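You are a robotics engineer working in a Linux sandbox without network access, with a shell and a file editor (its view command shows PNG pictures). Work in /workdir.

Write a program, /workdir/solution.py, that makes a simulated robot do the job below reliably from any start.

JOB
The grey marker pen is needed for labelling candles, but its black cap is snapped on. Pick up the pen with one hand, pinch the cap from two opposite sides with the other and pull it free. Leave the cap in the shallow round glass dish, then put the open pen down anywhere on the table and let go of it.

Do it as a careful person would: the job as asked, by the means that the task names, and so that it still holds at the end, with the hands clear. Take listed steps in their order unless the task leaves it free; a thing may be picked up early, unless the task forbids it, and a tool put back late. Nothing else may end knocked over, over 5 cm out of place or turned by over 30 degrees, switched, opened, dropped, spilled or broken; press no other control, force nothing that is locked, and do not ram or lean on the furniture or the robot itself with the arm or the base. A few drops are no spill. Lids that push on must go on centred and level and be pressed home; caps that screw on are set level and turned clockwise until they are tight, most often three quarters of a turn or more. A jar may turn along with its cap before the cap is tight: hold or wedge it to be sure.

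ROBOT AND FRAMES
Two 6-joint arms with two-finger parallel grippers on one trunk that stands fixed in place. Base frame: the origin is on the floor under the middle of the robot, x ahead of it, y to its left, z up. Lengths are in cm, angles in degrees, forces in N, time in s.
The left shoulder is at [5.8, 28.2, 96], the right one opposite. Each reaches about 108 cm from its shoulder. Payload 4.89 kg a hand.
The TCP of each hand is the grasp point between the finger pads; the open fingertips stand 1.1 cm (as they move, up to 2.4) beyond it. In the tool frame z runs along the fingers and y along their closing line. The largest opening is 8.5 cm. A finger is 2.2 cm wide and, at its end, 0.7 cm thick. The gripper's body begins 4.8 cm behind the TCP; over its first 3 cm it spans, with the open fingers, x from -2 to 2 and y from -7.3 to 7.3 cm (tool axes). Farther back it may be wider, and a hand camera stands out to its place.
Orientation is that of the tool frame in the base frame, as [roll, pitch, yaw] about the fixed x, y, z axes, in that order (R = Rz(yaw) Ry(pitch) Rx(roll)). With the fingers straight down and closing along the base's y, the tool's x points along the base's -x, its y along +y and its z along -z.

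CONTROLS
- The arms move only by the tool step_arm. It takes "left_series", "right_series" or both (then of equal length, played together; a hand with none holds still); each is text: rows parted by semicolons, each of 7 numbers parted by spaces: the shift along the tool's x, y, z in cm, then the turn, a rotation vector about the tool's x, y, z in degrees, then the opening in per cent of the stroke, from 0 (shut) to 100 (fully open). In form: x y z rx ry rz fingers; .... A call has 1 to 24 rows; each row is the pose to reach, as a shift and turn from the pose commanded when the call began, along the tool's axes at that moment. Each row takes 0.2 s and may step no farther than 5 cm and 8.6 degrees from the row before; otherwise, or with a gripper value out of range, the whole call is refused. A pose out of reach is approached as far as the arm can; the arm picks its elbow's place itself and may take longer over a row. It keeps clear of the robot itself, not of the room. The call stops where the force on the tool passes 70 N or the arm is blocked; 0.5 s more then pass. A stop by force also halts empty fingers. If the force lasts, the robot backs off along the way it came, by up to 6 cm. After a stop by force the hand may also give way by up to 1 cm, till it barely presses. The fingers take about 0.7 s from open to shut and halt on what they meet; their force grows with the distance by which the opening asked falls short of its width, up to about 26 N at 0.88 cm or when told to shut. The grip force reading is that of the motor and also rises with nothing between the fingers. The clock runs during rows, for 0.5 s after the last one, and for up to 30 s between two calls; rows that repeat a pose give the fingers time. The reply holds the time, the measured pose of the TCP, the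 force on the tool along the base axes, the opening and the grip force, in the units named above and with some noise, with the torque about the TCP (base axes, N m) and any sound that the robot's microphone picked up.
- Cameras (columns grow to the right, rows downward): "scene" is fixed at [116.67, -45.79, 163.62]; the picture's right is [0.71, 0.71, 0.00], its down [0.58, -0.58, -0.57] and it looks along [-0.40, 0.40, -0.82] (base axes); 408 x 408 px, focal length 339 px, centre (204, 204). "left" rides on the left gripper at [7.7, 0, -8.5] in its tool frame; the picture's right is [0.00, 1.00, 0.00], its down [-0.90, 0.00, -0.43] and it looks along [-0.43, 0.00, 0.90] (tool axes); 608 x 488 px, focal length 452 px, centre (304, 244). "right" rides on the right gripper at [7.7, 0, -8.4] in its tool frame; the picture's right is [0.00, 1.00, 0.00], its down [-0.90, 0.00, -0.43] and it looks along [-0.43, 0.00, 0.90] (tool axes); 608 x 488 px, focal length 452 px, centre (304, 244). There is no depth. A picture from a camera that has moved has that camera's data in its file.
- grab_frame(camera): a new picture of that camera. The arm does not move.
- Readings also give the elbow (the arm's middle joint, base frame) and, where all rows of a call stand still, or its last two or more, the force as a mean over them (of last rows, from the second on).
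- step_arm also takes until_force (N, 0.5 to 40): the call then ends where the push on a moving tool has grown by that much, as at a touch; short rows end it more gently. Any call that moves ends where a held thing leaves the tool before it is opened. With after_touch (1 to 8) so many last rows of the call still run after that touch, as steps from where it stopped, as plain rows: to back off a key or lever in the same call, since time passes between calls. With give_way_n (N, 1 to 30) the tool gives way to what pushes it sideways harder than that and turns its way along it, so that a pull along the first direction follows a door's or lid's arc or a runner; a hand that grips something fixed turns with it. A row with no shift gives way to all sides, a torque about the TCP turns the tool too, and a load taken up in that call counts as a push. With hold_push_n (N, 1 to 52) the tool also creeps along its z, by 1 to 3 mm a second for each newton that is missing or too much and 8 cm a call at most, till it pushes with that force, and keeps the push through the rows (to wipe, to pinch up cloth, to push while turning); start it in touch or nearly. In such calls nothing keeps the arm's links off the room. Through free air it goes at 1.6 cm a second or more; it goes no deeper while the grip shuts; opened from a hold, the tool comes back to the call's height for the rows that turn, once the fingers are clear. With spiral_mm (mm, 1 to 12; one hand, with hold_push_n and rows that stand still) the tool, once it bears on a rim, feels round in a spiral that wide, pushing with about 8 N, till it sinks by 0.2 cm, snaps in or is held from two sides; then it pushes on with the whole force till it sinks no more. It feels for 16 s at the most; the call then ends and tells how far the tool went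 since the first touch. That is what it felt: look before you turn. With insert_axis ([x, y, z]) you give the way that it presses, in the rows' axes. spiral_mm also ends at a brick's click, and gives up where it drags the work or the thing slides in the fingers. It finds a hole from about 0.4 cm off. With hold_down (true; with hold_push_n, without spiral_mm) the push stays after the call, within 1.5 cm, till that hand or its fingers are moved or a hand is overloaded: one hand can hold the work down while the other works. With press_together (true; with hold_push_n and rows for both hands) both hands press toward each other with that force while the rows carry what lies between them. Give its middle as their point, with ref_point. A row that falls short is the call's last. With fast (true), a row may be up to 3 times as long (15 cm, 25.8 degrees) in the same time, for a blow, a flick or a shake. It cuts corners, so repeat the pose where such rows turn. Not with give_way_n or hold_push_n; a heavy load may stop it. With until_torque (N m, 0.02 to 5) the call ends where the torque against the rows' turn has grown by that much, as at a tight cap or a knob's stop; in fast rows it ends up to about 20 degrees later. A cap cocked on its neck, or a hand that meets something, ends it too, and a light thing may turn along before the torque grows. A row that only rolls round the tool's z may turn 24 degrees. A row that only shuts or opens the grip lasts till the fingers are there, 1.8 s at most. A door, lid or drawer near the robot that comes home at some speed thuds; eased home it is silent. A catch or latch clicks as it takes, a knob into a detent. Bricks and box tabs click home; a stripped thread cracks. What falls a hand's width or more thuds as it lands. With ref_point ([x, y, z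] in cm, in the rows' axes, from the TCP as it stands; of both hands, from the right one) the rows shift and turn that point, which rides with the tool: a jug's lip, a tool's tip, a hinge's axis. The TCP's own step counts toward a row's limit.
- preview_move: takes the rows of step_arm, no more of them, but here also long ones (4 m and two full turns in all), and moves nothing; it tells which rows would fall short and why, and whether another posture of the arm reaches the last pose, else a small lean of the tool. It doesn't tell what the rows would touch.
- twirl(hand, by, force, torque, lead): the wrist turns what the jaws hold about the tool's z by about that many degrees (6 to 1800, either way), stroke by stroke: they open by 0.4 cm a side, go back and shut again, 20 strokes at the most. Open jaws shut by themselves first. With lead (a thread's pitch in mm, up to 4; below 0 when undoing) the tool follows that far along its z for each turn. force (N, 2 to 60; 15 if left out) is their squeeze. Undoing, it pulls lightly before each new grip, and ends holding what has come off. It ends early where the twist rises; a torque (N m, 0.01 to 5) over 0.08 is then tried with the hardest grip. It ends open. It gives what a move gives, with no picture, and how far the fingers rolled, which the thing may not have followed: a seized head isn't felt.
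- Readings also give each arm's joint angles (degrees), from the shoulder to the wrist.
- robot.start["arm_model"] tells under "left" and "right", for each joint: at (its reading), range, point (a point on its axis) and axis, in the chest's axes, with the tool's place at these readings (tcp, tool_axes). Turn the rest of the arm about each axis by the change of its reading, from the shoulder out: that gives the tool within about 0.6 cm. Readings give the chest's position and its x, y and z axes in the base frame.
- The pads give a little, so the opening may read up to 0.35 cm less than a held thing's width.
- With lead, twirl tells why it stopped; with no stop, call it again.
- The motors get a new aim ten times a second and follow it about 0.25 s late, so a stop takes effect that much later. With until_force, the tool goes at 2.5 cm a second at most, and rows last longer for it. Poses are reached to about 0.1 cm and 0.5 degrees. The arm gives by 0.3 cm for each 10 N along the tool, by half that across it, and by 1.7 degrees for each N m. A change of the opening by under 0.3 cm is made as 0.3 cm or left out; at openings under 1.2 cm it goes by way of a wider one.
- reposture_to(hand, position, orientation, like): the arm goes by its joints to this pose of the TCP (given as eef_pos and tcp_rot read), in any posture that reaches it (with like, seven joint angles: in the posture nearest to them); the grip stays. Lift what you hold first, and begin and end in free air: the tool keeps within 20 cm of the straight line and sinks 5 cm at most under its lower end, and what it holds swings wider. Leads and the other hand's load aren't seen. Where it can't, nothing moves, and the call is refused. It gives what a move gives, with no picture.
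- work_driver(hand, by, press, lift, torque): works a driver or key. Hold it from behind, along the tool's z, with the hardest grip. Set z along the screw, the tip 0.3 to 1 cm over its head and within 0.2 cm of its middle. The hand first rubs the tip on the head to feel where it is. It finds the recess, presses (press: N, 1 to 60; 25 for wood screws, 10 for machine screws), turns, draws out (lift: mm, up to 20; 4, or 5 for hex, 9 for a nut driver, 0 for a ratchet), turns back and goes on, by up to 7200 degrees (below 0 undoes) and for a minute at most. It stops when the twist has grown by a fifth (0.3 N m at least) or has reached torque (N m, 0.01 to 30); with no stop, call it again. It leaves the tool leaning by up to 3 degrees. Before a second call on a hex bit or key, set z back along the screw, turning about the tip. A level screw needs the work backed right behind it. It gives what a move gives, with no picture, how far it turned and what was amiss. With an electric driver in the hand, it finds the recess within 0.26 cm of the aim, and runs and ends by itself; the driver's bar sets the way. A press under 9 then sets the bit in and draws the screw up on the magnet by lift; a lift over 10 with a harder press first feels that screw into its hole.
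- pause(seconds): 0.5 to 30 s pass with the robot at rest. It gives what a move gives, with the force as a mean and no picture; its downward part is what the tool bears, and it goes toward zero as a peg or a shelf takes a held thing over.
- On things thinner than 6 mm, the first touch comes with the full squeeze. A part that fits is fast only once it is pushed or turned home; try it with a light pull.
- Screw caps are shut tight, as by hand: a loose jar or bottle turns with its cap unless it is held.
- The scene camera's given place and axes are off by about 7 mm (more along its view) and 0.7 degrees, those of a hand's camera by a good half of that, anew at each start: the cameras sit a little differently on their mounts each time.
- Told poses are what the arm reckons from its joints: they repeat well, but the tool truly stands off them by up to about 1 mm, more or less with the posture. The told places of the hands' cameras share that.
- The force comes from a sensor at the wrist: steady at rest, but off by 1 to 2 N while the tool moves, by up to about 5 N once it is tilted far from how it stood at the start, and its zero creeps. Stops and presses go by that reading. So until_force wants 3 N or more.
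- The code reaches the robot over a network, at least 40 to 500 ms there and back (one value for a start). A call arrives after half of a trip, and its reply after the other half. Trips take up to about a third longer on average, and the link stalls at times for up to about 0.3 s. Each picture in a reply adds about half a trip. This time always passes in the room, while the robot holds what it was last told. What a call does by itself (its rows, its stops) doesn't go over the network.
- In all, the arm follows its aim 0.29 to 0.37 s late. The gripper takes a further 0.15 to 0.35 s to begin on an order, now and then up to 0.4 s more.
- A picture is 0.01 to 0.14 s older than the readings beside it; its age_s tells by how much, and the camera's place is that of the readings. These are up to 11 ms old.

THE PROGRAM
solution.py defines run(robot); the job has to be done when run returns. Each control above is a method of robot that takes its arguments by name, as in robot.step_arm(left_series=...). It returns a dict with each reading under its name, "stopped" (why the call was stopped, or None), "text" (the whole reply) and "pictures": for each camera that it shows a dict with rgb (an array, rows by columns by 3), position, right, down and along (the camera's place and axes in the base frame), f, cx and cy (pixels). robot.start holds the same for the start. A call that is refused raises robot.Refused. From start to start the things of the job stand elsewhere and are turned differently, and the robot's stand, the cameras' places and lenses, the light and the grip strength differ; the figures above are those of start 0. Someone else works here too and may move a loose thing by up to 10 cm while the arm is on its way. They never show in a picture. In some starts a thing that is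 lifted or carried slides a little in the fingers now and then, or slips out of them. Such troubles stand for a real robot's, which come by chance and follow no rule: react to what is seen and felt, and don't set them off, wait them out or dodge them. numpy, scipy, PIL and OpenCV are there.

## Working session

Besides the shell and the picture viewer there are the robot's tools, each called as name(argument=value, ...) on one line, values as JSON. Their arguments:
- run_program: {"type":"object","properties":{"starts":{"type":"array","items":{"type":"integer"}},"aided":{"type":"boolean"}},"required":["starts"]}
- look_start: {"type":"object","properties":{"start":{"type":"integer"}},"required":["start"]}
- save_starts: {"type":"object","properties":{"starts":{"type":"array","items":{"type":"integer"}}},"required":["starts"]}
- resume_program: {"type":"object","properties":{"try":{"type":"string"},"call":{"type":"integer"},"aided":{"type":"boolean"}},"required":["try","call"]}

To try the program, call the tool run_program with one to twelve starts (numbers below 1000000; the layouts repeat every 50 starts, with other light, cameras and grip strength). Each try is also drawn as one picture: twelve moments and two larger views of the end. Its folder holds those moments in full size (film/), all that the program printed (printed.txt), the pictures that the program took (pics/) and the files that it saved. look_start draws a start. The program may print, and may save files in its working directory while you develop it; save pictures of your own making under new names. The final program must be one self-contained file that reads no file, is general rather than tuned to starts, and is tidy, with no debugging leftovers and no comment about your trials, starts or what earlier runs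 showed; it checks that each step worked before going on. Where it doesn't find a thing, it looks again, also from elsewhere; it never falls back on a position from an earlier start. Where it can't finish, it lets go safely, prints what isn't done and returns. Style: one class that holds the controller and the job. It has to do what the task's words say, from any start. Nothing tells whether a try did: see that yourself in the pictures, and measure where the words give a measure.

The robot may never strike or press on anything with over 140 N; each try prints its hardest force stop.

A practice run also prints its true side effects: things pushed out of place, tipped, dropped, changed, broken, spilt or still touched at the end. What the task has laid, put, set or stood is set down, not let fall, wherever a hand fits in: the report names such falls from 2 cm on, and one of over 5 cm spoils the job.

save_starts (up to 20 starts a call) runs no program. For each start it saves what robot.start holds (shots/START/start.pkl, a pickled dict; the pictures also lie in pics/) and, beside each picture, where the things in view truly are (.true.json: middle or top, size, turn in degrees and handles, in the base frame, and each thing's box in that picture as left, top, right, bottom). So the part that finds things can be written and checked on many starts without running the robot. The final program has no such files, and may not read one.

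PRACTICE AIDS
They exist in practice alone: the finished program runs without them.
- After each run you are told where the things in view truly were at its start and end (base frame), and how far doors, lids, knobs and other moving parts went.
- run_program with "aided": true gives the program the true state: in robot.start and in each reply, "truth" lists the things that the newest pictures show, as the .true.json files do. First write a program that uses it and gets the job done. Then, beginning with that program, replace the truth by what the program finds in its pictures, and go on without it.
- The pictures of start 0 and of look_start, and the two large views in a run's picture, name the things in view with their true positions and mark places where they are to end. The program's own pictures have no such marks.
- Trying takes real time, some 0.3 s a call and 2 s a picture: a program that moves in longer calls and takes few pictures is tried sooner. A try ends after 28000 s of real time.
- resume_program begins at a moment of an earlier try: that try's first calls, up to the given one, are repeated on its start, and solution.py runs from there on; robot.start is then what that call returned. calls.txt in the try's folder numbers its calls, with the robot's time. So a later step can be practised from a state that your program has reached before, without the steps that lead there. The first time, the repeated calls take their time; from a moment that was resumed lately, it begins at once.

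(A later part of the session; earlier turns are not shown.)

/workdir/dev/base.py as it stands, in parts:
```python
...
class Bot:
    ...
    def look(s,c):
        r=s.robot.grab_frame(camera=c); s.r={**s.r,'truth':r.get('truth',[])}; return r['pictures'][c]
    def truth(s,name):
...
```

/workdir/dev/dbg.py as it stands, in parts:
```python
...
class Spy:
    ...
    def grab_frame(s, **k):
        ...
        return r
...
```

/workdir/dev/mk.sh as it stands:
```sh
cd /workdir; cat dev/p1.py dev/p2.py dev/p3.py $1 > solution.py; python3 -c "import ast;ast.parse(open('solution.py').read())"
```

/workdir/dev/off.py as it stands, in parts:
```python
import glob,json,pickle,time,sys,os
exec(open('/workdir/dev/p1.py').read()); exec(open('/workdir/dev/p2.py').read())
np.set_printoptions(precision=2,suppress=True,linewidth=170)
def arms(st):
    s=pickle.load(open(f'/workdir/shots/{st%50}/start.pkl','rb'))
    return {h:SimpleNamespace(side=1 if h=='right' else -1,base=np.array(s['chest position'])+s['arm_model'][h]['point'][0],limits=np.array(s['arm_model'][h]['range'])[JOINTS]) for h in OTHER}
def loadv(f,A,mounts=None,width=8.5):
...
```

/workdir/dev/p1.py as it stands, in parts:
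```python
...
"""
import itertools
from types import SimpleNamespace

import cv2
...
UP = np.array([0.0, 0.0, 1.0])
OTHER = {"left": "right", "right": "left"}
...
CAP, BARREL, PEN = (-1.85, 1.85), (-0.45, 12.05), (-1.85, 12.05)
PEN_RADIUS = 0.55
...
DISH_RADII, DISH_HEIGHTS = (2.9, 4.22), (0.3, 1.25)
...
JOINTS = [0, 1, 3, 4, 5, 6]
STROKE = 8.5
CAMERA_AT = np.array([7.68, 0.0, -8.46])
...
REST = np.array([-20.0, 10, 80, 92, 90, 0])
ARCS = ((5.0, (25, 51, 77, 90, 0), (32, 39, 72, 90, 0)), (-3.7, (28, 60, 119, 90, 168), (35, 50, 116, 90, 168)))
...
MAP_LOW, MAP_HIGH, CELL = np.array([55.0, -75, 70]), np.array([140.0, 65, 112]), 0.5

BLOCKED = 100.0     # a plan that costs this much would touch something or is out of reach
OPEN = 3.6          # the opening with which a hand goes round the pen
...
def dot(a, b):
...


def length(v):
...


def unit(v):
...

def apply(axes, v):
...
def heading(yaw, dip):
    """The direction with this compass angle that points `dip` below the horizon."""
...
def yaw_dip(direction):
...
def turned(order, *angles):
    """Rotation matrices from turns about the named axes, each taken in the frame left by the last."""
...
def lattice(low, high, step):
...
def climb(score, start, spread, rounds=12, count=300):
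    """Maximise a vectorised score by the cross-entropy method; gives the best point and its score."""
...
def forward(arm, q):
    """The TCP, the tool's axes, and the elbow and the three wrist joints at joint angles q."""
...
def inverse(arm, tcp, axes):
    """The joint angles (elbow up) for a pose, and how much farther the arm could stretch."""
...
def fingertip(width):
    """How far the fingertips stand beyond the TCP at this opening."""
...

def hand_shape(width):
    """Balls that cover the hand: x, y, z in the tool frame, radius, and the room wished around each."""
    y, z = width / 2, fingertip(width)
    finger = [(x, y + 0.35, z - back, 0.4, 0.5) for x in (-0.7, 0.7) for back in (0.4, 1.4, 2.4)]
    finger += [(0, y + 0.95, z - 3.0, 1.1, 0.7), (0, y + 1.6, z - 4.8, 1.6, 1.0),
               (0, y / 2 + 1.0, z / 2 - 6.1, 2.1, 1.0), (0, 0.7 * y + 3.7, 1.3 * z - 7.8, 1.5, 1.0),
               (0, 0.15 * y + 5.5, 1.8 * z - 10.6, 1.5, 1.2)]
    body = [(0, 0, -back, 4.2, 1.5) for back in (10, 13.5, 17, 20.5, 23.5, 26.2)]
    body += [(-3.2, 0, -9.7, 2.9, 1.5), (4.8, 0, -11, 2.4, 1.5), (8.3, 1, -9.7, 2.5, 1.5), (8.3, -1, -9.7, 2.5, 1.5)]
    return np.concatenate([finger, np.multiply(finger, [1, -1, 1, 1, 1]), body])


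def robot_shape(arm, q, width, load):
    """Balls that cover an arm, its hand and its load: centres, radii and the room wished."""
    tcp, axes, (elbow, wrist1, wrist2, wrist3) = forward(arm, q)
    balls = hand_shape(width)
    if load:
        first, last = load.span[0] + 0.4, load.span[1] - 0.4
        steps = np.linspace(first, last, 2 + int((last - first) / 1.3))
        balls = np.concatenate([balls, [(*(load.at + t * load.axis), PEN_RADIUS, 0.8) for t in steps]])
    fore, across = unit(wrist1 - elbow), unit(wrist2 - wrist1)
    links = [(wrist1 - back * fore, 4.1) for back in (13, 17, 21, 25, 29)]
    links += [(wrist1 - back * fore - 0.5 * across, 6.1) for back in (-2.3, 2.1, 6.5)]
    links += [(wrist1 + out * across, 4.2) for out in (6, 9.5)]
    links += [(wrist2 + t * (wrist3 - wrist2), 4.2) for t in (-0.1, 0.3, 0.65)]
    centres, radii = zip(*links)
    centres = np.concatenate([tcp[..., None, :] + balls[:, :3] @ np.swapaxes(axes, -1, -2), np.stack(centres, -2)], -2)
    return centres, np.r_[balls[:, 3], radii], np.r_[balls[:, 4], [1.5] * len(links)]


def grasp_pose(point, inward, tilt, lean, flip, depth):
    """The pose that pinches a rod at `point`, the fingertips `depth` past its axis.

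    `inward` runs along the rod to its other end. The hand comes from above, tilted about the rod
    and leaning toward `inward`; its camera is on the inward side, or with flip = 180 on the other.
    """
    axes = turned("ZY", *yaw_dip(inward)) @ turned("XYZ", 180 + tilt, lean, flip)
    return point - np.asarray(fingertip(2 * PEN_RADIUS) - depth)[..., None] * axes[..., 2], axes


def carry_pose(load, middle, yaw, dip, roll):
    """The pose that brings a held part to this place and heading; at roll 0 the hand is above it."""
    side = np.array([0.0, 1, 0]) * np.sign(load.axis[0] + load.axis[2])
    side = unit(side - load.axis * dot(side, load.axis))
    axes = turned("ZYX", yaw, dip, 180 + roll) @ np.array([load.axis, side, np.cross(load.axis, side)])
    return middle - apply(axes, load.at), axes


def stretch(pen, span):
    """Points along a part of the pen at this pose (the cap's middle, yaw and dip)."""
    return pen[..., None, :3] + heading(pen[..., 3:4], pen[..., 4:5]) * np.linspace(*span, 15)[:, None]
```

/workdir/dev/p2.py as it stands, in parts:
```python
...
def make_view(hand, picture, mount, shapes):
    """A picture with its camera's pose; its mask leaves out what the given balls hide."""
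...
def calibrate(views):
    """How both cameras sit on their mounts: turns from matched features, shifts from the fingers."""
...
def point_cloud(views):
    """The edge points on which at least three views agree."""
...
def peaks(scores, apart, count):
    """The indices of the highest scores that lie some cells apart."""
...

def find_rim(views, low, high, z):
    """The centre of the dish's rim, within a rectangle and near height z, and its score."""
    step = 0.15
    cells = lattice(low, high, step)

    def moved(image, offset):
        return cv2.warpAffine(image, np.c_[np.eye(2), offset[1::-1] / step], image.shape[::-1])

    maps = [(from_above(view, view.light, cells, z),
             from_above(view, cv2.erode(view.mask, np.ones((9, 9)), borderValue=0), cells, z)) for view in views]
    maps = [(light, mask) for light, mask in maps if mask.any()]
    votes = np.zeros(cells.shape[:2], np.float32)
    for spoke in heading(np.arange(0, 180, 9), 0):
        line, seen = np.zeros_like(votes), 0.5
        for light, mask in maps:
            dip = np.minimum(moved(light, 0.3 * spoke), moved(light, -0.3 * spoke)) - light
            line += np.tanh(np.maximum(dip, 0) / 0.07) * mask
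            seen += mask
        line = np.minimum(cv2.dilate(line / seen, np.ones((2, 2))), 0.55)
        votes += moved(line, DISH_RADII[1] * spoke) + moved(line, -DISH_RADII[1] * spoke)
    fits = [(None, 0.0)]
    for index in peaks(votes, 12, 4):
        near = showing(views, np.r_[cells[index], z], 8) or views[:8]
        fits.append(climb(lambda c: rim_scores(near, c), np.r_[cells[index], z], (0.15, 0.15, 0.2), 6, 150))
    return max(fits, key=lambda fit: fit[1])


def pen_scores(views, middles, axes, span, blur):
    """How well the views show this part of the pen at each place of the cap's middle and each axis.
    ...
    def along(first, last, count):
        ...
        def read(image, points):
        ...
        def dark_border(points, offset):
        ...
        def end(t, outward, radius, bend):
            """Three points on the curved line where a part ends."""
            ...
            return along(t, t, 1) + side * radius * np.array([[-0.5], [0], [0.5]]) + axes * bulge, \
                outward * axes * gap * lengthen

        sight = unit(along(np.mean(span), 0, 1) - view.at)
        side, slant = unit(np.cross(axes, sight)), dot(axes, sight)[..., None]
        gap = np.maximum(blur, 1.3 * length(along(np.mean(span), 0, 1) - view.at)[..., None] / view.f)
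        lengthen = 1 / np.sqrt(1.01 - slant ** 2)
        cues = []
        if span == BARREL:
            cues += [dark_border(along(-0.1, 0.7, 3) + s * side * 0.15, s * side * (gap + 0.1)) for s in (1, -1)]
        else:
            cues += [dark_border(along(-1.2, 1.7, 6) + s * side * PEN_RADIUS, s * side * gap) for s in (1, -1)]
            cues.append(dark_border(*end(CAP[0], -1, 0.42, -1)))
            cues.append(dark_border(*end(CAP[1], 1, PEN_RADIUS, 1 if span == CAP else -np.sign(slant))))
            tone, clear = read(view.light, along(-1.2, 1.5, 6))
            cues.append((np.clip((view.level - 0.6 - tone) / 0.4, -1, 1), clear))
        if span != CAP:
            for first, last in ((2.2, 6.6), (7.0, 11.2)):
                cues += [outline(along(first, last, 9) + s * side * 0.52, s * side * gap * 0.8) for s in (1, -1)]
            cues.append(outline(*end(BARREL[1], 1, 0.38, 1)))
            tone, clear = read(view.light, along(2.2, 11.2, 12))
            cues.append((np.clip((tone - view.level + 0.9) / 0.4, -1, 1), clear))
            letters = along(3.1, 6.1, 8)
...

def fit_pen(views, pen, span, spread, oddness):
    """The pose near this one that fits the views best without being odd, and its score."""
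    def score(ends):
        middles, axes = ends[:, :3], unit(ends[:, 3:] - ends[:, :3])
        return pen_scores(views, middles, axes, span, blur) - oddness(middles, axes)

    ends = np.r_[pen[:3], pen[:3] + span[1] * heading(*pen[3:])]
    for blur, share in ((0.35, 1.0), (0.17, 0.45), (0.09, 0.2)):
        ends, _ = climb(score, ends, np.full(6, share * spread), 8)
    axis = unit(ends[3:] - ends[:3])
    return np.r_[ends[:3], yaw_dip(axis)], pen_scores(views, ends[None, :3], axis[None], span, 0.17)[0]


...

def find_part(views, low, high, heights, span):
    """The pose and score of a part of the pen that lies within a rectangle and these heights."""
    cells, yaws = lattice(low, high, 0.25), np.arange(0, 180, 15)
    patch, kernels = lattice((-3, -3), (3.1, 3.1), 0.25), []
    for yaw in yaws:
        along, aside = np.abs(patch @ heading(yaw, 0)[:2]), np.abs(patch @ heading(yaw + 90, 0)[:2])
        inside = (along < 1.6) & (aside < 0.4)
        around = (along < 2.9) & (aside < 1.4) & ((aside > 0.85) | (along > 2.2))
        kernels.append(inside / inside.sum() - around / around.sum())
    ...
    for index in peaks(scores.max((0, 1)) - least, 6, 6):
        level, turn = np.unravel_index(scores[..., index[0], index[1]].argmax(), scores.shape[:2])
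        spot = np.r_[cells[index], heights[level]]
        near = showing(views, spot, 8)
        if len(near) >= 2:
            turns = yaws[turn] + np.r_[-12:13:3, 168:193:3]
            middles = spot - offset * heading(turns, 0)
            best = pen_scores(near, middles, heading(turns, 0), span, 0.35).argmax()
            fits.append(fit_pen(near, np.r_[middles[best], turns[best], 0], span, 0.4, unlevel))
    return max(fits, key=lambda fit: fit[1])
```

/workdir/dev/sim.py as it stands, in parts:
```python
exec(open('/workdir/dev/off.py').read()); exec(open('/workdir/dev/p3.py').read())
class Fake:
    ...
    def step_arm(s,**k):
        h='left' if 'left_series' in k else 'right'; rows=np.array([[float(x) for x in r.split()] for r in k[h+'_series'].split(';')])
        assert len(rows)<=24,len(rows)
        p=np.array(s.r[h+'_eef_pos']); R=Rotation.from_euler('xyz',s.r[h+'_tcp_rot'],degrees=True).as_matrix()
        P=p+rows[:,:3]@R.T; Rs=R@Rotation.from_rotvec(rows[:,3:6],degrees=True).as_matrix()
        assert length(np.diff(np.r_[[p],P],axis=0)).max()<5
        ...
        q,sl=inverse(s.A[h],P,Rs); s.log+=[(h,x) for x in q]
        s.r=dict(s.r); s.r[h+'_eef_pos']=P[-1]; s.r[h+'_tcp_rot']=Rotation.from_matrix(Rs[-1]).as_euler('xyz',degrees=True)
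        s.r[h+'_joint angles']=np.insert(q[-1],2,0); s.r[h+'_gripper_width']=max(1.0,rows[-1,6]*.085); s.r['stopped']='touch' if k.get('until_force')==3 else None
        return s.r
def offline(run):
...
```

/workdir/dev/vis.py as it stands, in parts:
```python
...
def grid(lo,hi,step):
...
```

View /tmp/m.png

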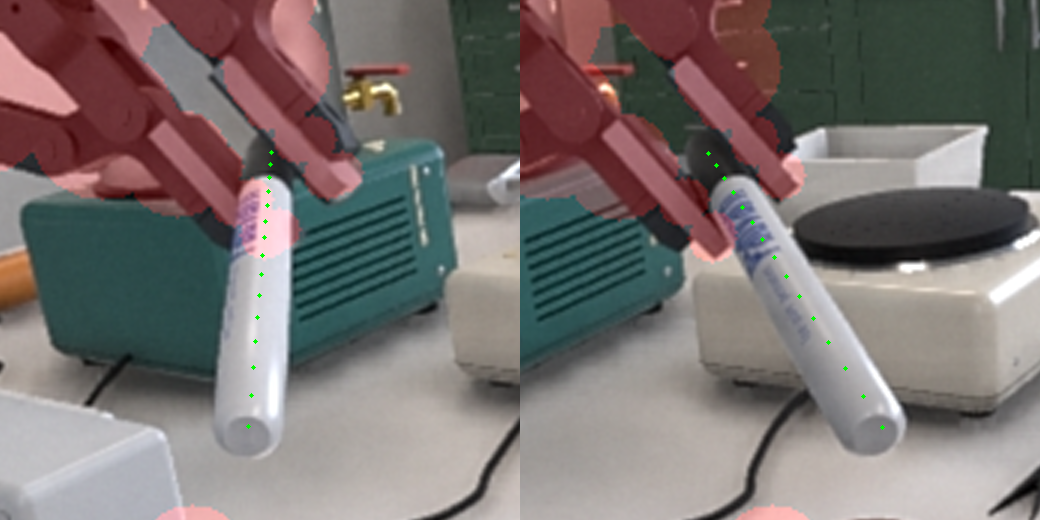

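```bash
cd /workdir; cp dev/p1.py /tmp/p1_old.py; cp dev/p3.py /tmp/p3_old.py; python3 - <<'E'
s=open('dev/p1.py').read()
old=s[s.index("BLOCKED = 100.0"):s.index("\n\n# ---")]
s=s.replace(old,'''# A grip: its spot on the pen's axis, the way along the axis that the hand leans toward and has its
# camera on, that lean from the upright, and how far the fingertips pass the axis.
Grip = namedtuple("Grip", "spot inward lean depth")
CAP_GRIP = Grip(-0.25, 1, 50, 0.2)      # from behind and above, so that the hand reaches far forward
BARREL_GRIP = Grip(6.2, 1, 0, 0.7)      # from above, leaving both ends free
END_GRIP = Grip(10.3, -1, 95, 0)        # from behind, so that the pen lengthens the fingers

BLOCKED = 100.0     # a plan that costs this much would touch something or is out of reach
OPEN = 3.6          # the opening with which a hand goes round the pen
STANDOFF = 6.0      # how far from its goal a hand starts to close in
SIDESTEP = 4.0      # how far it steps to either side for two views
PULL = 4.5          # how far the cap is pulled
LOOSE = 0.6         # how far short of its seat the cap hangs loosely on the nib
SAFE_SLOPE = 22.0   # the pen may point down this steeply and keep a loose cap
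''')
s=s.replace("import itertools\n","import itertools\nfrom collections import namedtuple\n")
old=s[s.index("def grasp_pose"):s.index("def carry_pose")]
s=s.replace(old,'''def grip_pose(pen, grip, tilt):
    """The pose for a grip on the pen, the hand tilted about the pen's axis from straight above."""
    axis = heading(pen[..., 3], pen[..., 4])
    axes = turned("ZY", *yaw_dip(axis * np.asarray(grip.inward)[..., None])) @ turned("XY", 180 + tilt, grip.lean)
    back = np.asarray(fingertip(2 * PEN_RADIUS) - grip.depth)
    return pen[..., :3] + axis * np.asarray(grip.spot)[..., None] - back[..., None] * axes[..., 2], axes


''')
old=s[s.index("def carry_pose"):s.index("def stretch")]
s=s.replace(old,'''def carry_pose(load, pen, roll):
    """The pose of the hand that brings its load to this pose; at roll 0 the hand is above it."""
    side = np.array([0.0, 1, 0]) * np.sign(load.axis[0] + load.axis[2])
    side = unit(side - load.axis * dot(side, load.axis))
    axes = turned("ZYX", pen[..., 3], pen[..., 4], 180 + roll) @ np.array([load.axis, side, np.cross(load.axis, side)])
    return pen[..., :3] - apply(axes, load.at), axes


def as_load(pen, span, tcp, axes):
    """That part of the pen as the load of a hand at this pose."""
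    return SimpleNamespace(at=(pen[:3] - tcp) @ axes, axis=heading(*pen[3:]) @ axes, span=span)


''')
open('dev/p1.py','w').write(s)
s=open('dev/p2.py').read()
old=s[s.index("def fit_pen"):s.index("def find_part")]
s=s.replace(old,'''def fit_pen(views, pen, span, spread, normal):
    """The pose near this one that fits the views best, and its score; it leans to the plane of `normal`."""
    def score(ends):
        middles, axes = ends[:, :3], unit(ends[:, 3:] - ends[:, :3])
        return pen_scores(views, middles, axes, span, blur) - 0.08 * np.tanh(np.abs(axes @ normal) / 0.15)

    ends = np.r_[pen[:3], pen[:3] + span[1] * heading(*pen[3:])]
    for blur, share in ((0.35, 1.0), (0.17, 0.45), (0.09, 0.2)):
        ends, _ = climb(score, ends, np.full(6, share * spread), 8)
    axis = unit(ends[3:] - ends[:3])
    return np.r_[ends[:3], yaw_dip(axis)], pen_scores(views, ends[None, :3], axis[None], span, 0.17)[0]


''').replace("0.4, unlevel)","0.4, UP)")
open('dev/p2.py','w').write(s)
E
cat > dev/p3.py <<'E'


# ---------------------------------------------------------------------------------------------
# The controller and the job

class Uncapper:
    """Does the job with two arms. A step that fails raises RuntimeError, which says what is amiss."""

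    def __init__(self, robot):
        self.robot, self.reading = robot, robot.start
        chest, models = np.array(robot.start["chest position"]), robot.start["arm_model"]
        self.arms = {hand: SimpleNamespace(side=side, base=chest + models[hand]["point"][0],
                                           limits=np.array(models[hand]["range"])[JOINTS])
                     for hand, side in (("left", -1), ("right", 1))}
        self.opening = dict.fromkeys(OTHER, STROKE)
        self.load = dict.fromkeys(OTHER)
        self.mounts = {hand: np.zeros(6) for hand in OTHER}
        self.table = self.dish = self.pen = self.points = self.distances = self.bare = None
        self.loose = False

    # Readings ----------------------------------------------------------------------------------

    def pose(self, hand):
        axes = Rotation.from_euler("xyz", self.reading[hand + "_tcp_rot"], degrees=True).as_matrix()
        return np.array(self.reading[hand + "_eef_pos"]), axes

    def joints(self, hand):
        return np.array(self.reading[hand + "_joint angles"])[JOINTS]

    def width(self, hand):
        return float(np.clip(self.reading[hand + "_gripper_width"], 0, STROKE))

    def shape(self, hand, load=None):
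        return robot_shape(self.arms[hand], self.joints(hand), self.width(hand), load)

    def held_pose(self, hand):
        """The pose of the part in this hand: the cap's middle, yaw and dip."""
        (tcp, axes), load = self.pose(hand), self.load[hand]
        return np.r_[tcp + axes @ load.at, yaw_dip(axes @ load.axis)]

    def hold(self, hand, pen, span):
        """Note that this hand holds that part of the pen, which has the given pose."""
        self.load[hand] = as_load(pen, span, *self.pose(hand))

    def look(self, hand):
        picture = self.robot.grab_frame(camera=hand)["pictures"][hand]
        return make_view(hand, picture, self.mounts[hand], [self.shape(each) for each in OTHER])

    # The room ----------------------------------------------------------------------------------

    def draw_map(self):
        """Turn the edge points into distances from the clutter and from the rim of the bare table."""
        points = self.points
        if self.pen is not None:
            points = points[cKDTree(stretch(self.pen, PEN)).query(points)[0] > 1.6]
        in_dish = (length(points[:, :2] - self.dish[:2]) < DISH_RADII[1] + 0.8) & (points[:, 2] < self.table + 3)
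        cells = ((points - MAP_LOW) / CELL).astype(int)
        size = ((MAP_HIGH - MAP_LOW) / CELL).astype(int)
        tops = np.zeros(size[:2])
        np.maximum.at(tops, tuple(cells[:, :2].T), np.where(in_dish, self.table, points[:, 2]))
        patches = ndimage.label(ndimage.binary_dilation(tops > 0), np.ones((3, 3)))[0]
        tops[np.bincount(patches.ravel())[patches] < 40] = 0
        solid = np.where(tops > self.table + 1, tops, 0)[..., None] > MAP_LOW[2] + CELL * (np.arange(size[2]) + 0.25)
        self.distances = ndimage.distance_transform_edt(~solid, sampling=CELL)
        top = cv2.fillConvexPoly(np.zeros(size[:2], np.uint8), cv2.convexHull(cv2.findNonZero(np.uint8(tops > 0))), 1)
        self.bare = ndimage.distance_transform_edt((top > 0) & (tops == 0), sampling=CELL)

    @staticmethod
    def read_map(grid, points):
        cells = (points[..., :grid.ndim] - MAP_LOW[:grid.ndim]) / CELL - 0.5
        return ndimage.map_coordinates(grid, np.moveaxis(cells, -1, 0), order=1, mode="nearest")

    def floor(self, points):
        """The height of the table, or of the dish, under these points."""
        radius = length(points[..., :2] - self.dish[:2])
        return self.table + np.interp(radius, [*DISH_RADII, 4.8, 5.2], [*DISH_HEIGHTS, DISH_HEIGHTS[1], 0])

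    def bare_spot(self):
        """A roomy spot of the table, not far from the robot's middle."""
        cells = lattice(MAP_LOW[:2], MAP_HIGH[:2], CELL)
        worth = np.minimum(self.bare, 8) - 0.08 * cells[..., 0] - 0.08 * np.abs(cells[..., 1])
        return cells[np.unravel_index(worth.argmax(), worth.shape)]

    # Planning ----------------------------------------------------------------------------------

    def crowding(self, hand, q, width, load, rival=None, landing=False):
        """The cost of postures: it grows as the arm nears the room, the other arm or its limits.

        On landing, the fingertips and the load may come down on the table or the dish.
        """
        arm = self.arms[hand]
        centres, radii, wishes = robot_shape(arm, q, width, load)
        others, other_radii, _ = rival or self.shape(OTHER[hand], self.load[OTHER[hand]])
        near, others = centres.astype(np.float32), np.swapaxes(others, -1, -2).astype(np.float32)
        squares = dot(near, near)[..., None] + (others ** 2).sum(-2, keepdims=True) - 2 * near @ others
        gaps = (np.sqrt(np.abs(squares)) - other_radii.astype(np.float32)).min(-1) - radii - 0.6
        if self.distances is not None:
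            heights = centres[..., 2] - self.floor(centres) - radii + 2 * landing * (radii < 1)
            gaps = np.minimum(gaps, np.minimum(self.read_map(self.distances, centres) - radii, 1.5 * heights))
        play = np.minimum(q - arm.limits[:, 0], arm.limits[:, 1] - q).min(-1)
        play = np.minimum(play, 55 - np.abs(q[..., 4] - 90))
        room = np.concatenate([gaps / wishes, (play[..., None] - 1)], -1)
        unease = np.exp(-np.maximum(room, 0))
        return (unease + 4 * unease ** 5).sum(-1) + BLOCKED * ((room < 0).any(-1) + np.maximum(-room, 0).sum(-1))

    def pose_cost(self, hand, tcps, axes, width, load, **options):
        """The cost of going to some poses, which lie along the last but one axis of `tcps`."""
        q, slack = inverse(self.arms[hand], tcps, axes)
        costs = self.crowding(hand, q, width, load, **options) + np.exp(-np.maximum(slack, 0))
        costs += BLOCKED * (slack < 0.25) * (1.25 - slack) + BLOCKED * (np.abs(q[..., 5] - q[..., :1, 5]) > 150)
        return costs.max(-1) + 0.3 * costs.mean(-1) + length(q[..., 0, :] - self.joints(hand)) / 200

    def approach_cost(self, hand, tcp, axes, rival):
        """The cost of closing in on a grip."""
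        tcps = tcp[:, None] - axes[:, None, :, 2] * np.array([[0], [2], [STANDOFF]])
        return self.pose_cost(hand, tcps, axes[:, None], OPEN, None, rival=rival, landing=True)

    def settle(self, tcp, axes, width, load):
        """The place straight below or above at which the fingertips or the load touch down."""
        balls = tool_shape(width, load)
        balls = balls[balls[:, 3] < 1]
        centres = tcp[..., None, :] + balls[:, :3] @ np.swapaxes(axes, -1, -2)
        return tcp - UP * (centres[..., 2] - self.floor(centres) - balls[:, 3]).min(-1)[..., None]

    def landing(self, hand, load, pen, roll):
        """The pose that sets the load down as it is in this pose, the load's pose then, and the cost."""
        tcp, axes = carry_pose(load, pen, roll)
        low = self.settle(tcp, axes, 2.0, load)
        tcps = low[:, None] + UP * np.array([[0], [2], [STANDOFF]])
        fall = pen[:, 2] + (low - tcp)[:, 2] - pen_sag(pen, load.span) - self.floor(pen[:, :3]) - PEN_RADIUS
        cost = self.pose_cost(hand, tcps, axes[:, None], 2.4, load, landing=True)
        return low, axes, cost + 2 * fall + BLOCKED * (fall > 1.6)

    @staticmethod
    def cheapest(cost, starts, spread, what, most=BLOCKED):
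        """The cheapest choice found from these starts, as arrays of one value each."""
        plans = [climb(lambda trials: -cost(*trials.T), start, spread, 22, 240) for start in starts]
        choice, score = max(plans, key=lambda plan: plan[1])
        if -score >= most:
            raise RuntimeError("there is no room or reach to " + what)
        return choice[:, None]

    def plan_look(self, hand, pen, span, inward):
        """Two poses from which the hand's camera sees this part of the pen from the side."""
        others, radii, _ = self.shape(OTHER[hand])
        points = stretch(pen, span)

        def poses(tilt, lean, back):
            tcp, axes = grip_pose(pen, Grip(span[inward < 0] + 3 * inward, inward, lean, -back), tilt)
            return tcp[:, None] + axes[:, None, :, 1] * [[SIDESTEP], [-SIDESTEP]], axes[:, None]

        def cost(tilt, lean, back):
            tcps, axes = poses(tilt, lean, back)
            sights = (tcps + axes @ CAMERA_AT)[:, :, None] - points
            offsets = others - points[:, None]
            ahead = np.clip(np.einsum("nvpk,pbk->nvpb", unit(sights), offsets), 0, None)
            hidden = (dot(offsets, offsets) - ahead ** 2 < (radii + 0.3) ** 2).any(-1).mean((1, 2))
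            awkward = (tilt / 40) ** 2 + ((lean - 35) / 12) ** 2 + ((back - 9) / 3) ** 2
            return self.pose_cost(hand, tcps, axes, OPEN, None) + 8 * hidden + awkward

        tcps, axes = poses(*self.cheapest(cost, [(0, 35, 9)], (35, 12, 3), "look at the pen"))
        return tcps[0], axes[0, 0]

    def plan_grip(self, hand, pen, grip, freedom):
        """The pose for about this grip; `freedom` scales how far it may depart from it."""
        rival = self.shape(OTHER[hand])

        def pose(tilt, spot, lean, depth):
            tcp, axes = grip_pose(pen, Grip(grip.spot + spot, grip.inward, grip.lean + lean, grip.depth + depth), tilt)
            return tcp + UP * np.maximum(self.settle(tcp, axes, 1.0, None) + 0.1 * UP - tcp, 0), axes

        def cost(tilt, spot, lean, depth):
            tcp, axes = pose(tilt, spot, lean, depth)
            awkward = (tilt / 25) ** 2 + (spot ** 2 + (lean / 10) ** 2 + (depth / 0.25) ** 2) / freedom ** 2
            return self.approach_cost(hand, tcp, axes, rival) + awkward

        tcp, axes = pose(*self.cheapest(cost, [(0, 0, 0, 0)], (25, freedom, 10 * freedom, freedom / 4), "grip the pen"))
        return tcp[0], axes[0]

    def plan_handover(self, giver, grip):
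        """The pose in which one hand holds the pen low over bare table for the other's grip."""
        taker, load = OTHER[giver], self.load[giver]

        def cost(x, y, z, yaw, dip, roll, tilt):
            pen = np.stack([x, y, z, yaw, dip], -1)
            (tcp, axes), (other_tcp, other_axes) = carry_pose(load, pen, roll), grip_pose(pen, grip, tilt)
            q = inverse(self.arms[giver], tcp, axes)[0][:, None]
            other_q = inverse(self.arms[taker], other_tcp, other_axes)[0][:, None]
            rival = robot_shape(self.arms[giver], q, 1.0, None)
            tcps = tcp[:, None] - axes[:, None, :, 2] * np.array([[0], [STANDOFF]])
            total = self.pose_cost(giver, tcps, axes[:, None], OPEN, load,
                                   rival=robot_shape(self.arms[taker], other_q, OPEN, None))
            tcps = other_tcp[:, None] + np.stack([0 * tcp, -STANDOFF * other_axes[..., 2],
                                                  -PULL * grip.inward * heading(yaw, dip)], 1)
            total += self.pose_cost(taker, tcps, other_axes[:, None], OPEN, None, rival=rival)
            total += 6 * np.exp(-self.read_map(self.bare, stretch(pen, PEN)) / 3).mean(-1)
            return total + 0.15 * (z - self.table) + (tilt / 20) ** 2 + (dip / 10) ** 2 + BLOCKED * (np.abs(dip) > 15)

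        starts = [(*self.bare_spot(), self.table + 12, yaw, 0, 0, 0) for yaw in (-135, -45, 45, 135)]
        choice = self.cheapest(cost, starts, (6, 8, 6, 30, 5, 30, 15), "pass the pen")[:, 0]
        return carry_pose(load, choice[:5], choice[5])

    def plan_laying(self, hand):
        """The pose that lays the held pen flat on bare table."""
        load, now = self.load[hand], self.held_pose(hand)

        def pen(x, y, yaw):
            return np.stack([x, y, self.table + 0 * x, yaw, 0 * x], -1)

        def cost(x, y, yaw, roll):
            bare = self.read_map(self.bare, stretch(pen(x, y, yaw), PEN)).min(-1)
            total = self.landing(hand, load, pen(x, y, yaw), roll)[2]
            return total + 10 * np.exp(-bare / 3) + BLOCKED * (bare < 1) + (roll / 10) ** 2

        starts = [(*self.bare_spot(), now[3] + turn, 0) for turn in (-60, 60, 180)]
        x, y, yaw, roll = self.cheapest(cost, starts, (6, 8, 40, 5), "lay the pen down")
        tcp, axes, _ = self.landing(hand, load, pen(x, y, yaw), roll)
        return tcp[0], axes[0]

    def plan_placing(self, hand, most):
        """Poses above the dish and in it that set the held cap down."""
        load = self.load[hand]

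        def cap(x, y, yaw, dip):
            return np.stack([x, y, self.table + 0 * x, yaw, dip], -1)

        def cost(x, y, yaw, dip, roll):
            out = length(stretch(cap(x, y, yaw, 0 * dip), CAP)[..., :2] - self.dish[:2]).max(-1)
            return self.landing(hand, load, cap(x, y, yaw, dip), roll)[2] + (out - CAP[1]) ** 2 + BLOCKED * (out > 3.4)

        bearing = yaw_dip(self.dish - self.arms[hand].base)[0]
        starts = [(*self.dish[:2], bearing + turn, 15, -0.7 * turn) for turn in (-40, -15, 15, 40)]
        x, y, yaw, dip, roll = self.cheapest(cost, starts, (0.7, 0.7, 12, 12, 15), "set the cap in the dish", most)
        tcp, axes, _ = self.landing(hand, load, cap(x, y, yaw, dip), roll)
        return (tcp[0] + STANDOFF * UP, tcp[0]), (axes[0], axes[0])

    def plan_tipping(self, hand):
        """Poses that bring the loose cap low over the dish and tip the pen till the cap slides off."""
        load = self.load[hand]

        def poses(x, y, yaw, roll, hover, slope, back):
            zero = 0 * x
            heights = np.stack([hover, 0.4 * hover + 0.6, zero + 1, zero + 1.1, zero + 1.2], -1)
            slopes = np.stack([zero + SAFE_SLOPE - 3, 0.4 * (SAFE_SLOPE - 3) + 0.6 * slope, slope, zero + 37, zero + 44], -1)
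            retreat = back[..., None] * [0, 0, 0, 0.4, 1]
            yaw = yaw[..., None] + 0 * slopes
            tips = np.stack(np.broadcast_arrays(x[..., None], y[..., None], self.table + 0.4 + heights), -1)
            middles = tips - heading(yaw, 0) * retreat[..., None] + heading(yaw, slopes) * load.span[0]
            return carry_pose(load, np.concatenate([middles, np.stack([yaw + 180, -slopes], -1)], -1), roll[..., None])

        def cost(x, y, yaw, roll, hover, slope, back):
            landing = np.stack([x, y], -1) - heading(yaw, 0)[:, :2] * (0.8 + 0.4 * back[:, None])
            out = length(landing - self.dish[:2])
            total = self.pose_cost(hand, *poses(x, y, yaw, roll, hover, slope, back), 1.0, load, landing=True)
            total += 1.5 * out ** 2 + back ** 2 + (roll / 15) ** 2 + 0.02 * (hover - 7) ** 2 + np.exp((slope - 30) / 2.5)
            return total + BLOCKED * ((out > 3.2) | (slope > 36) | (slope < 24) | (hover < 4))

        bearing = yaw_dip(self.dish - self.arms[hand].base)[0]
        starts = [(*self.dish[:2], bearing + turn, 0, 9, 29, 0) for turn in (-20, 0, 20)]
        tcps, axes = poses(*self.cheapest(cost, starts, (1, 1, 10, 10, 3, 3, 0.7), "tip the cap into the dish"))
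        return tcps[0], axes[0]

    def plan_path(self, hand, goal):
        """Joint angles along a curve to the goal that keeps clear of everything."""
        start, load = self.joints(hand), self.load[hand]
        width = max(self.width(hand), self.opening[hand])

        def curve(bends, count):
            t = np.linspace(0, 1, count)[:, None]
            bends = bends[..., None, :]
            return start + t * (goal - start) + 3 * t * (1 - t) * ((1 - t) * bends[..., :6] + t * bends[..., 6:])

        def cost(*bends):
            bends = np.stack(bends, -1)
            q = curve(bends, count)[:, 1:-1]
            costs = self.crowding(hand, q, width, load)
            if load and self.table:
                tcps, axes, _ = forward(self.arms[hand], q)
                costs += 0.03 * (tcps[..., 2] - self.table)
                if self.loose:
                    costs += BLOCKED * np.maximum(-yaw_dip(apply(axes, load.axis))[1] - SAFE_SLOPE, 0)
            return costs.max(-1) + costs.mean(-1) + dot(bends, bends) / 3000

        count = int(np.clip(np.abs(goal - start).max() / 4, 10, 26))
        bends = np.zeros(12)
        if cost(*bends[:, None])[0] > 2:
            bends = self.cheapest(cost, [bends], [8, 12, 12, 12, 10, 10] * 2, "move the %s arm" % hand)[:, 0]
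        return curve(bends, 200)

    # Moving ------------------------------------------------------------------------------------

    def send(self, hand, tcps, axes, **options):
        """One call of step_arm; gives why it stopped, if it did."""
        tcp, frame = self.pose(hand)
        turns = Rotation.from_matrix(frame.T @ axes).as_rotvec(degrees=True)
        rows = np.c_[(tcps - tcp) @ frame, turns, np.full(len(tcps), 100 * self.opening[hand] / STROKE)]
        series = "; ".join(" ".join("%.3f" % value for value in row) for row in rows)
        self.reading = self.robot.step_arm(**{hand + "_series": series}, **options)
        for each, load in self.load.items():
            if load and self.width(each) < 0.45:
                self.load[each] = None
                raise RuntimeError("the %s hand has lost what it held" % each)
        if "leant on" in self.reading["text"]:
            raise RuntimeError("the %s arm has met something" % hand)
        return self.reading["stopped"]

    def follow(self, hand, tcps, axes, step, **options):
        """Play a finely sampled path, easing in and out; gives why it stopped, if it did."""
        turns = np.degrees(Rotation.from_matrix(axes[1:] @ np.swapaxes(axes[:-1], 1, 2)).magnitude())
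        effort = np.r_[0, np.cumsum(np.maximum(length(np.diff(tcps, axis=0)) / step, turns / 6.5) + 1e-9)]
        calls = int(effort[-1] / 19) + 1
        share = effort[-1] / calls
        paces = np.r_[0.4, np.ones(int(share)), 0.45, 0.15]
        for call in range(calls):
            rows = np.searchsorted(effort, share * (call + np.cumsum(paces) / paces.sum()) - 1e-6)
            stopped = self.send(hand, tcps[rows], axes[rows], **options)
            if stopped:
                return stopped
        return None

    def straight(self, hand, tcp, axes=None, step=2.0, **options):
        start, frame = self.pose(hand)
        turn = np.zeros(3) if axes is None else Rotation.from_matrix(frame.T @ axes).as_rotvec()
        t = np.linspace(0, 1, 200)[:, None]
        frames = frame @ Rotation.from_rotvec(t * turn).as_matrix()
        return self.follow(hand, start + t * (tcp - start), frames, step, **options)

    def shift(self, hand, offset, step=2.0, **options):
        return self.straight(hand, self.pose(hand)[0] + offset, None, step, **options)

    def swing(self, hand, q):
        """Move through free air to these joint angles."""
        tcps, axes, _ = forward(self.arms[hand], self.plan_path(hand, q))
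        stopped = self.follow(hand, tcps, axes, 1.6 if self.loose else 3.5)
        if length(self.pose(hand)[0] - tcps[-1]) > 1.5:
            raise RuntimeError("the %s arm did not get there (%s)" % (hand, stopped))

    def travel(self, hand, tcp, axes):
        self.swing(hand, inverse(self.arms[hand], tcp, axes)[0])

    def fingers(self, hand, opening):
        self.opening[hand] = opening
        tcp, axes = self.pose(hand)
        self.send(hand, tcp[None], axes[None])

    def let_go(self, hand, away=None):
        """Open a little, so that what was held settles between the fingers, then wider, and leave."""
        self.load[hand] = None
        self.fingers(hand, self.width(hand) + 0.7)
        self.fingers(hand, 2.6)
        self.shift(hand, STANDOFF * (-self.pose(hand)[1][:, 2] if away is None else away))

    # Looking -----------------------------------------------------------------------------------

    def sweep(self, hand):
        """Pictures of the table along both arcs."""
        views = []
        for step, *postures in ARCS:
            for k in range(-5, 6):
                self.swing(hand, np.r_[k * step, postures[k % 2]] * [1, 1, 1, 1, 1, self.arms[hand].side])
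                views.append(self.look(hand))
        self.swing(hand, REST)
        return views

    def survey(self):
        """Calibrate the cameras, map the table and find the dish and the pen."""
        self.swing("left", REST)
        views = self.sweep("right") + self.sweep("left")
        self.mounts = calibrate(views)
        self.points = point_cloud(views)
        counts, heights = np.histogram(self.points[:, 2], np.arange(MAP_LOW[2], MAP_HIGH[2], 0.2))
        counts = ndimage.gaussian_filter1d(counts, 1.5)
        self.table = heights[min(index for index, in peaks(counts - counts.max() / 2, 2, 9))]
        self.dish, score = find_rim(views, (70, -60), (135, 50), self.table + DISH_HEIGHTS[1], 0.2)
        if score < 0.4:
            raise RuntimeError("the dish is not to be seen")
        self.table = (self.table + self.dish[2] - DISH_HEIGHTS[1]) / 2
        self.pen, score = find_part(views, (68, -50), (118, 45), self.table + np.arange(0.5, 14, 0.6), PEN)
        if score < 0.6:
            raise RuntimeError("the pen is not to be seen")
        self.draw_map()

    def inspect(self, hand, pen, span, inward, normal):
        """Look at a part of the pen from near by; gives its pose."""
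        tcps, axes = self.plan_look(hand, pen, span, inward)
        self.fingers(hand, OPEN)
        views = []
        for tcp in tcps:
            self.travel(hand, tcp, axes)
            views.append(self.look(hand))
        pen, score = fit_pen(views, pen, span, 0.7, normal)
        if score < 0.55:
            raise RuntimeError("the pen is not where it was")
        return pen

    # The job -----------------------------------------------------------------------------------

    def pinch(self, hand, tcp, axes):
        self.travel(hand, tcp - STANDOFF * axes[:, 2], axes)
        self.straight(hand, tcp - 3 * axes[:, 2], axes)
        self.straight(hand, tcp, axes, 0.5, until_force=5)
        if length(self.pose(hand)[0] - tcp) > 0.6:
            raise RuntimeError("something is in the way of the %s hand" % hand)
        self.fingers(hand, 0)
        if not 0.6 < self.width(hand) < 1.7:
            raise RuntimeError("the %s hand has missed the pen" % hand)

    def pick(self, hand, span, grip):
        self.pen = self.inspect(hand, self.pen, span, grip.inward, UP)
        self.pinch(hand, *self.plan_grip(hand, self.pen, grip, 1.0))
        self.hold(hand, self.pen, span)
        self.shift(hand, 5 * UP, 1.0)

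    def join(self, giver, grip):
        """Hold the pen out and grip it with the other hand too; gives the pen's pose."""
        taker, span = OTHER[giver], self.load[giver].span
        self.travel(giver, *self.plan_handover(giver, grip))
        pen = self.inspect(taker, self.held_pose(giver), span, grip.inward, self.pose(giver)[1][:, 1])
        self.hold(giver, pen, span)
        self.pinch(taker, *self.plan_grip(taker, pen, grip, 0.1))
        return pen

    def pass_on(self, giver, grip):
        taker, span = OTHER[giver], self.load[giver].span
        self.hold(taker, self.join(giver, grip), span)
        self.let_go(giver)
        self.swing(giver, REST)

    def set_down(self, hand, tcp, axes):
        """Lower the load from above this pose till it touches, and let go."""
        self.straight(hand, tcp + UP, axes, 1.5)
        touched = self.straight(hand, tcp - 0.8 * UP, axes, 0.25, until_force=3)
        if not touched:
            raise RuntimeError("there is nothing under the %s hand" % hand)
        self.shift(hand, 0.1 * UP)
        self.let_go(hand, UP)

    def aim_at_dish(self, hand, plan):
        """Go to the first of the poses planned for the dish, till it is seen to be where they expect it."""
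        for _ in range(4):
            tcps, axes = plan()
            self.travel(hand, tcps[0], axes[0])
            expected = self.dish
            self.dish, score = find_rim([self.look(hand)], expected[:2] - 17, expected[:2] + 17, expected[2], 0)
            if length(self.dish[:2] - expected[:2]) < 0.6:
                return tcps, axes
        raise RuntimeError("the dish is not to be seen")

    def pull_cap(self):
        pen = self.join("left", CAP_GRIP)
        self.hold("right", pen, CAP)
        self.shift("right", -PULL * heading(*pen[3:]), 0.4)
        self.load["left"].span = BARREL

    def place_cap(self):
        self.shift("right", -3 * heading(*self.held_pose("right")[3:]))
        tcps, axes = self.aim_at_dish("right", lambda: self.plan_placing("right", BLOCKED))
        self.set_down("right", tcps[1], axes[1])

    def ferry_cap(self):
        """For a dish beyond the fingers' reach: hang the cap loosely on the nib and tip it off there."""
        self.shift("right", (PULL - LOOSE) * heading(*self.held_pose("left")[3:]), 0.4)
        self.loose, self.load["left"].span = True, (CAP[0] - LOOSE, BARREL[1])
        self.let_go("right")
        self.swing("right", REST)
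        self.pass_on("left", END_GRIP)
        self.tip_cap()
        self.pass_on("right", BARREL_GRIP)

    def tip_cap(self):
        tcps, axes = self.aim_at_dish("right", lambda: self.plan_tipping("right"))
        for tcp, frame in zip(tcps[1:], axes[1:]):
            self.straight("right", tcp, frame, 0.8)
        self.loose, self.load["right"].span = False, BARREL
        self.shift("right", 3 * heading(*self.held_pose("right")[3:]), 0.6)
        self.shift("right", STANDOFF * UP)

    def lay_pen(self):
        tcp, axes = self.plan_laying("left")
        self.travel("left", tcp + STANDOFF * UP, axes)
        self.set_down("left", tcp, axes)

    def within_reach(self):
        try:
            self.plan_placing("right", 20)
        except RuntimeError:
            return False
        return True

    def work(self):
        self.survey()
        self.pick("left", PEN, BARREL_GRIP)
        self.pull_cap()
        if self.within_reach():
            self.place_cap()
        else:
            self.ferry_cap()
        self.swing("right", REST)
        self.lay_pen()
        self.swing("left", REST)


def run(robot):
    Uncapper(robot).work()
E
python3 - <<'E'
s=open('/workdir/dev/p1.py').read()
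s=s.replace('''def hand_shape(width):
    """Balls that cover the hand: x, y, z in the tool frame, radius, and the room wished around each."""''','''def tool_shape(width, load):
    """Balls that cover a hand and its load: x, y, z in the tool frame, radius, and the room wished."""''')
s=s.replace('''    return np.concatenate([finger, np.multiply(finger, [1, -1, 1, 1, 1]), body])
''','''    if load:
        first, last = load.span[0] + 0.4, load.span[1] - 0.4
        steps = np.linspace(first, last, 2 + int((last - first) / 1.3))
        body += [(*(load.at + t * load.axis), PEN_RADIUS, 0.8) for t in steps]
    return np.concatenate([finger, np.multiply(finger, [1, -1, 1, 1, 1]), body])
''')
old=s[s.index("    balls = hand_shape(width)"):s.index("    fore, across =")]
s=s.replace(old,"    balls = tool_shape(width, load)\n")
open('/workdir/dev/p1.py','w').write(s)
s=open('/workdir/dev/p3.py').read()
s=s.replace('''        fall = pen[:, 2] + (low - tcp)[:, 2] - pen_sag(pen, load.span) - self.floor(pen[:, :3]) - PEN_RADIUS
''','''        middle = low + axes @ (load.at + np.mean(load.span) * load.axis)
        fall = middle[:, 2] - self.floor(middle) - PEN_RADIUS
''').replace('''"""The pose that sets the load down as it is in this pose, the load's pose then, and the cost."""''','''"""The pose that sets the load down from this pose, and the cost of that."""''')
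open('/workdir/dev/p3.py','w').write(s)
s=open('/workdir/dev/p2.py').read()
s=s.replace('''def find_rim(views, low, high, z):
    """The centre of the dish's rim, within a rectangle and near height z, and its score."""''','''def find_rim(views, low, high, z, doubt):
    """The centre of the dish's rim, within a rectangle and at height z give or take `doubt`, and its score."""''').replace("(0.15, 0.15, 0.2), 6, 150)","(0.15, 0.15, doubt), 6, 150)")
s=s.replace('''        if span == BARREL:
            cues += [dark''','''        if span == BARREL:
            cues += [dark''')
s=s.replace('''            cues += [dark_border(along(-1.2, 1.7, 6) + s * side * PEN_RADIUS, s * side * gap) for s in (1, -1)]
            cues.append(dark_border(*end(CAP[0], -1, 0.42, -1)))
            cues.append(dark_border(*end(CAP[1], 1, PEN_RADIUS, 1 if span == CAP else -np.sign(slant))))
            tone, clear = read(view.light, along(-1.2, 1.5, 6))''','''            tip, mouth = span[0], span[0] + CAP[1] - CAP[0]
            cues += [dark_border(along(tip + 0.65, mouth - 0.15, 6) + s * side * PEN_RADIUS, s * side * gap)
                     for s in (1, -1)]
            cues.append(dark_border(*end(tip, -1, 0.42, -1)))
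            cues.append(dark_border(*end(mouth, 1, PEN_RADIUS, 1 if span == CAP else -np.sign(slant))))
            tone, clear = read(view.light, along(tip + 0.65, mouth - 0.35, 6))''')
open('/workdir/dev/p2.py','w').write(s)
E
cat > /tmp/t9.py <<'E'
exec(open('dev/sim.py').read())
ch=Uncapper.cheapest
def cheapest(cost,starts,spread,what,most=BLOCKED):
    t=time.time(); c=ch(cost,starts,spread,what,1e9); v=cost(*c)[0]
    if len(c)<12 or v>8: print('  ',what,c[:,0] if len(c)<12 else '','cost %.2f'%v,'%.1fs'%(time.time()-t),flush=True)
    if v>=most: raise RuntimeError(what)
    return c
Uncapper.cheapest=staticmethod(cheapest)
Uncapper.survey=lambda s:(s.swing('left',REST),s.swing('right',REST))
Uncapper.look=lambda s,h:None
fit_pen=lambda v,p,s,sp,n:(p,1)
find_rim=lambda v,lo,hi,z,d:(np.r_[(lo+hi)/2,z],1)
for run in sys.argv[1:]:
    u=offline(run); print(run,u.pen,u.dish)
    try: u.work()
    except RuntimeError as e: print('FAIL',e)
E
sed -i "s/s.r\['stopped'\]='touch'/s.r['text']=''; s.r['stopped']='touch'/" dev/sim.py
(python3 /tmp/t9.py 013_start13 012_start17 012_start1 > /tmp/o1 2>&1 &  python3 /tmp/t9.py 013_start0 011_start15 012_start8 > /tmp/o2 2>&1; wait); cat /tmp/o1 /tmp/o2
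```

```text
013_start13 [ 92.   8.  85. -90.   0.] [105.   -24.9   77.25]
   look at the pen [ 8.66 35.18  9.03] cost 0.63 0.3s
   grip the pen [ 7.04  0.91  7.38 -0.59] cost 16.13 0.3s
   pass the pen [ 78.95  21.82  79.25 -12.99  -0.2  -23.07   1.63] cost 5.57 2.7s
   look at the pen [32.51 31.12  9.07] cost 3.34 0.4s
   grip the pen [ 8.25 -0.    0.01 -0.  ] cost 0.77 0.4s
   set the cap in the dish [103.91 -26.25 -38.89  33.32  14.57] cost 8.97 1.8s
   set the cap in the dish [103.91 -26.25 -38.9   33.32  14.57] cost 8.99 1.7s
   lay the pen down [ 80.35  26.4  -86.98  -0.01] cost 1.04 1.4s
012_start17 [ 97.   8.  85. -90.   0.] [110.   -24.8   77.25]
   look at the pen [16.89 35.17  9.06] cost 0.80 0.3s
   grip the pen [15.43 -0.61  9.18 -0.39] cost 13.59 0.3s
   pass the pen [ 84.4   13.65  83.29  62.05   0.48 -62.5   11.3 ] cost 6.39 3.0s
   look at the pen [ 2.11 35.    9.11] cost 2.43 0.3s
   grip the pen [ 2.88 -0.    0.   -0.  ] cost 0.41 0.3s
   set the cap in the dish [109.89 -25.54  27.56  11.52 -24.63] cost 5.82 1.6s
   set the cap in the dish [109.89 -25.54  27.57  11.51 -24.63] cost 5.85 1.5s
   lay the pen down [85.32 16.57 87.93 -0.54] cost 1.24 1.2s
012_start1 [102.   8.  85. -90.   0.] [117.8   -1.2   77.25]
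   look at the pen [26.05 34.93  9.14] cost 1.11 0.3s
   grip the pen [37.22  3.95  5.88 -0.24] cost 24.08 0.3s
   pass the pen [ 89.29  13.67  79.2   68.31  -0.18 -22.59  -1.02] cost 4.86 3.1s
   look at the pen [-6.23 40.04  9.07] cost 2.10 0.3s
   grip the pen [-1.47 -0.   -0.   -0.  ] cost 0.30 0.3s
   set the cap in the dish [105.19  -4.53  47.24  40.15 -74.79] cost 291.29 1.6s
   pass the pen [  98.35   21.5   102.58 -123.39   -2.61   71.73   21.6 ] cost 726.77 2.9s
FAIL pass the pen
013_start0 [ 97.  13.  85. -90.   0.] [117.   -17.2   77.25]
   look at the pen [15.7  35.11  9.05] cost 0.74 0.4s
   grip the pen [10.96 -0.07 10.27 -0.72] cost 18.09 0.3s
   pass the pen [ 84.04  18.68  82.92  57.2    0.31 -62.42  12.57] cost 6.37 3.0s
   look at the pen [ 0.11 33.69  9.1 ] cost 2.49 0.4s
   grip the pen [ 2.19 -0.    0.   -0.  ] cost 0.35 0.3s
   set the cap in the dish [112.42 -20.9  -51.1   39.9   75.82] cost 134.15 1.7s
   pass the pen [ 92.32  27.58  94.57 216.21  -5.36  45.56  -9.42] cost 7.24 2.7s
   look at the pen [38.22 41.1   8.8 ] cost 3.30 0.3s
   grip the pen [ 9.83  0.   -0.03 -0.  ] cost 0.84 0.3s
   tip the cap into the dish [117.51 -17.2   14.92 -14.86   8.54  30.35   0.01] cost 4.80 2.0s
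   pass the pen [  91.1    29.46   94.56 -137.44   -5.06  -25.49    1.93] cost 7.55 2.9s
   look at the pen [41.44 27.48  8.74] cost 3.07 0.3s
   grip the pen [ 1.88 -0.    0.02 -0.  ] cost 0.63 0.3s
   lay the pen down [  90.59   29.46 -119.23   -0.  ] cost 1.20 1.6s
011_start15 [102.   8.  85. -90.   0.] [115.   -24.9   77.25]
   look at the pen [26.06 34.93  9.14] cost 1.11 0.3s
   grip the pen [28.77 -1.79  6.67 -0.12] cost 9.85 0.3s
   pass the pen [ 88.93  15.18  81.93  54.14   0.19 -60.26  11.4 ] cost 6.59 2.8s
   look at the pen [-2.25 32.94  9.54] cost 2.35 0.4s
   grip the pen [ 4.57 -0.    0.01 -0.  ] cost 0.60 0.3s
   set the cap in the dish [113.52 -24.36  37.     6.21 -29.16] cost 7.36 1.7s
   set the cap in the dish [113.52 -24.36  37.11   6.24 -29.27] cost 7.40 1.6s
   lay the pen down [89.75 18.2  90.    0.  ] cost 1.46 1.3s
012_start8 [102.   3.  85. -90.   0.] [122.1  -25.    77.25]
   look at the pen [28.18 34.97  9.19] cost 1.22 0.3s
   grip the pen [33.83 -0.92 12.26 -0.27] cost 14.13 0.3s
   pass the pen [ 90.18   9.08  85.93  73.8    0.53 -67.73  10.03] cost 6.70 2.6s
   look at the pen [-1.5  34.86  9.15] cost 2.20 0.4s
   grip the pen [ 4.6 -0.   0.  -0. ] cost 0.51 0.3s
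   set the cap in the dish [114.27 -29.04 -46.01  44.57  80.38] cost 169.42 1.8s
   pass the pen [ 96.11  17.77  93.92 230.23  -6.47  47.65  -8.51] cost 7.15 2.7s
   look at the pen [13.   38.83  9.16] cost 3.05 0.4s
   grip the pen [-8.77  0.   -0.05 -0.  ] cost 0.87 0.3s
   tip the cap into the dish [122.6  -24.91  22.99   0.07   8.06  28.62   0.09] cost 3.38 2.1s
   pass the pen [ 93.33  20.65  94.16 237.28  -5.35  35.9    7.5 ] cost 7.96 2.6s
   look at the pen [34.85 32.28  9.02] cost 1.26 0.3s
   grip the pen [ 7.16 -0.    0.01 -0.  ] cost 0.69 0.3s
   lay the pen down [ 90.7   21.74 -91.69   0.  ] cost 1.13 1.2s
```

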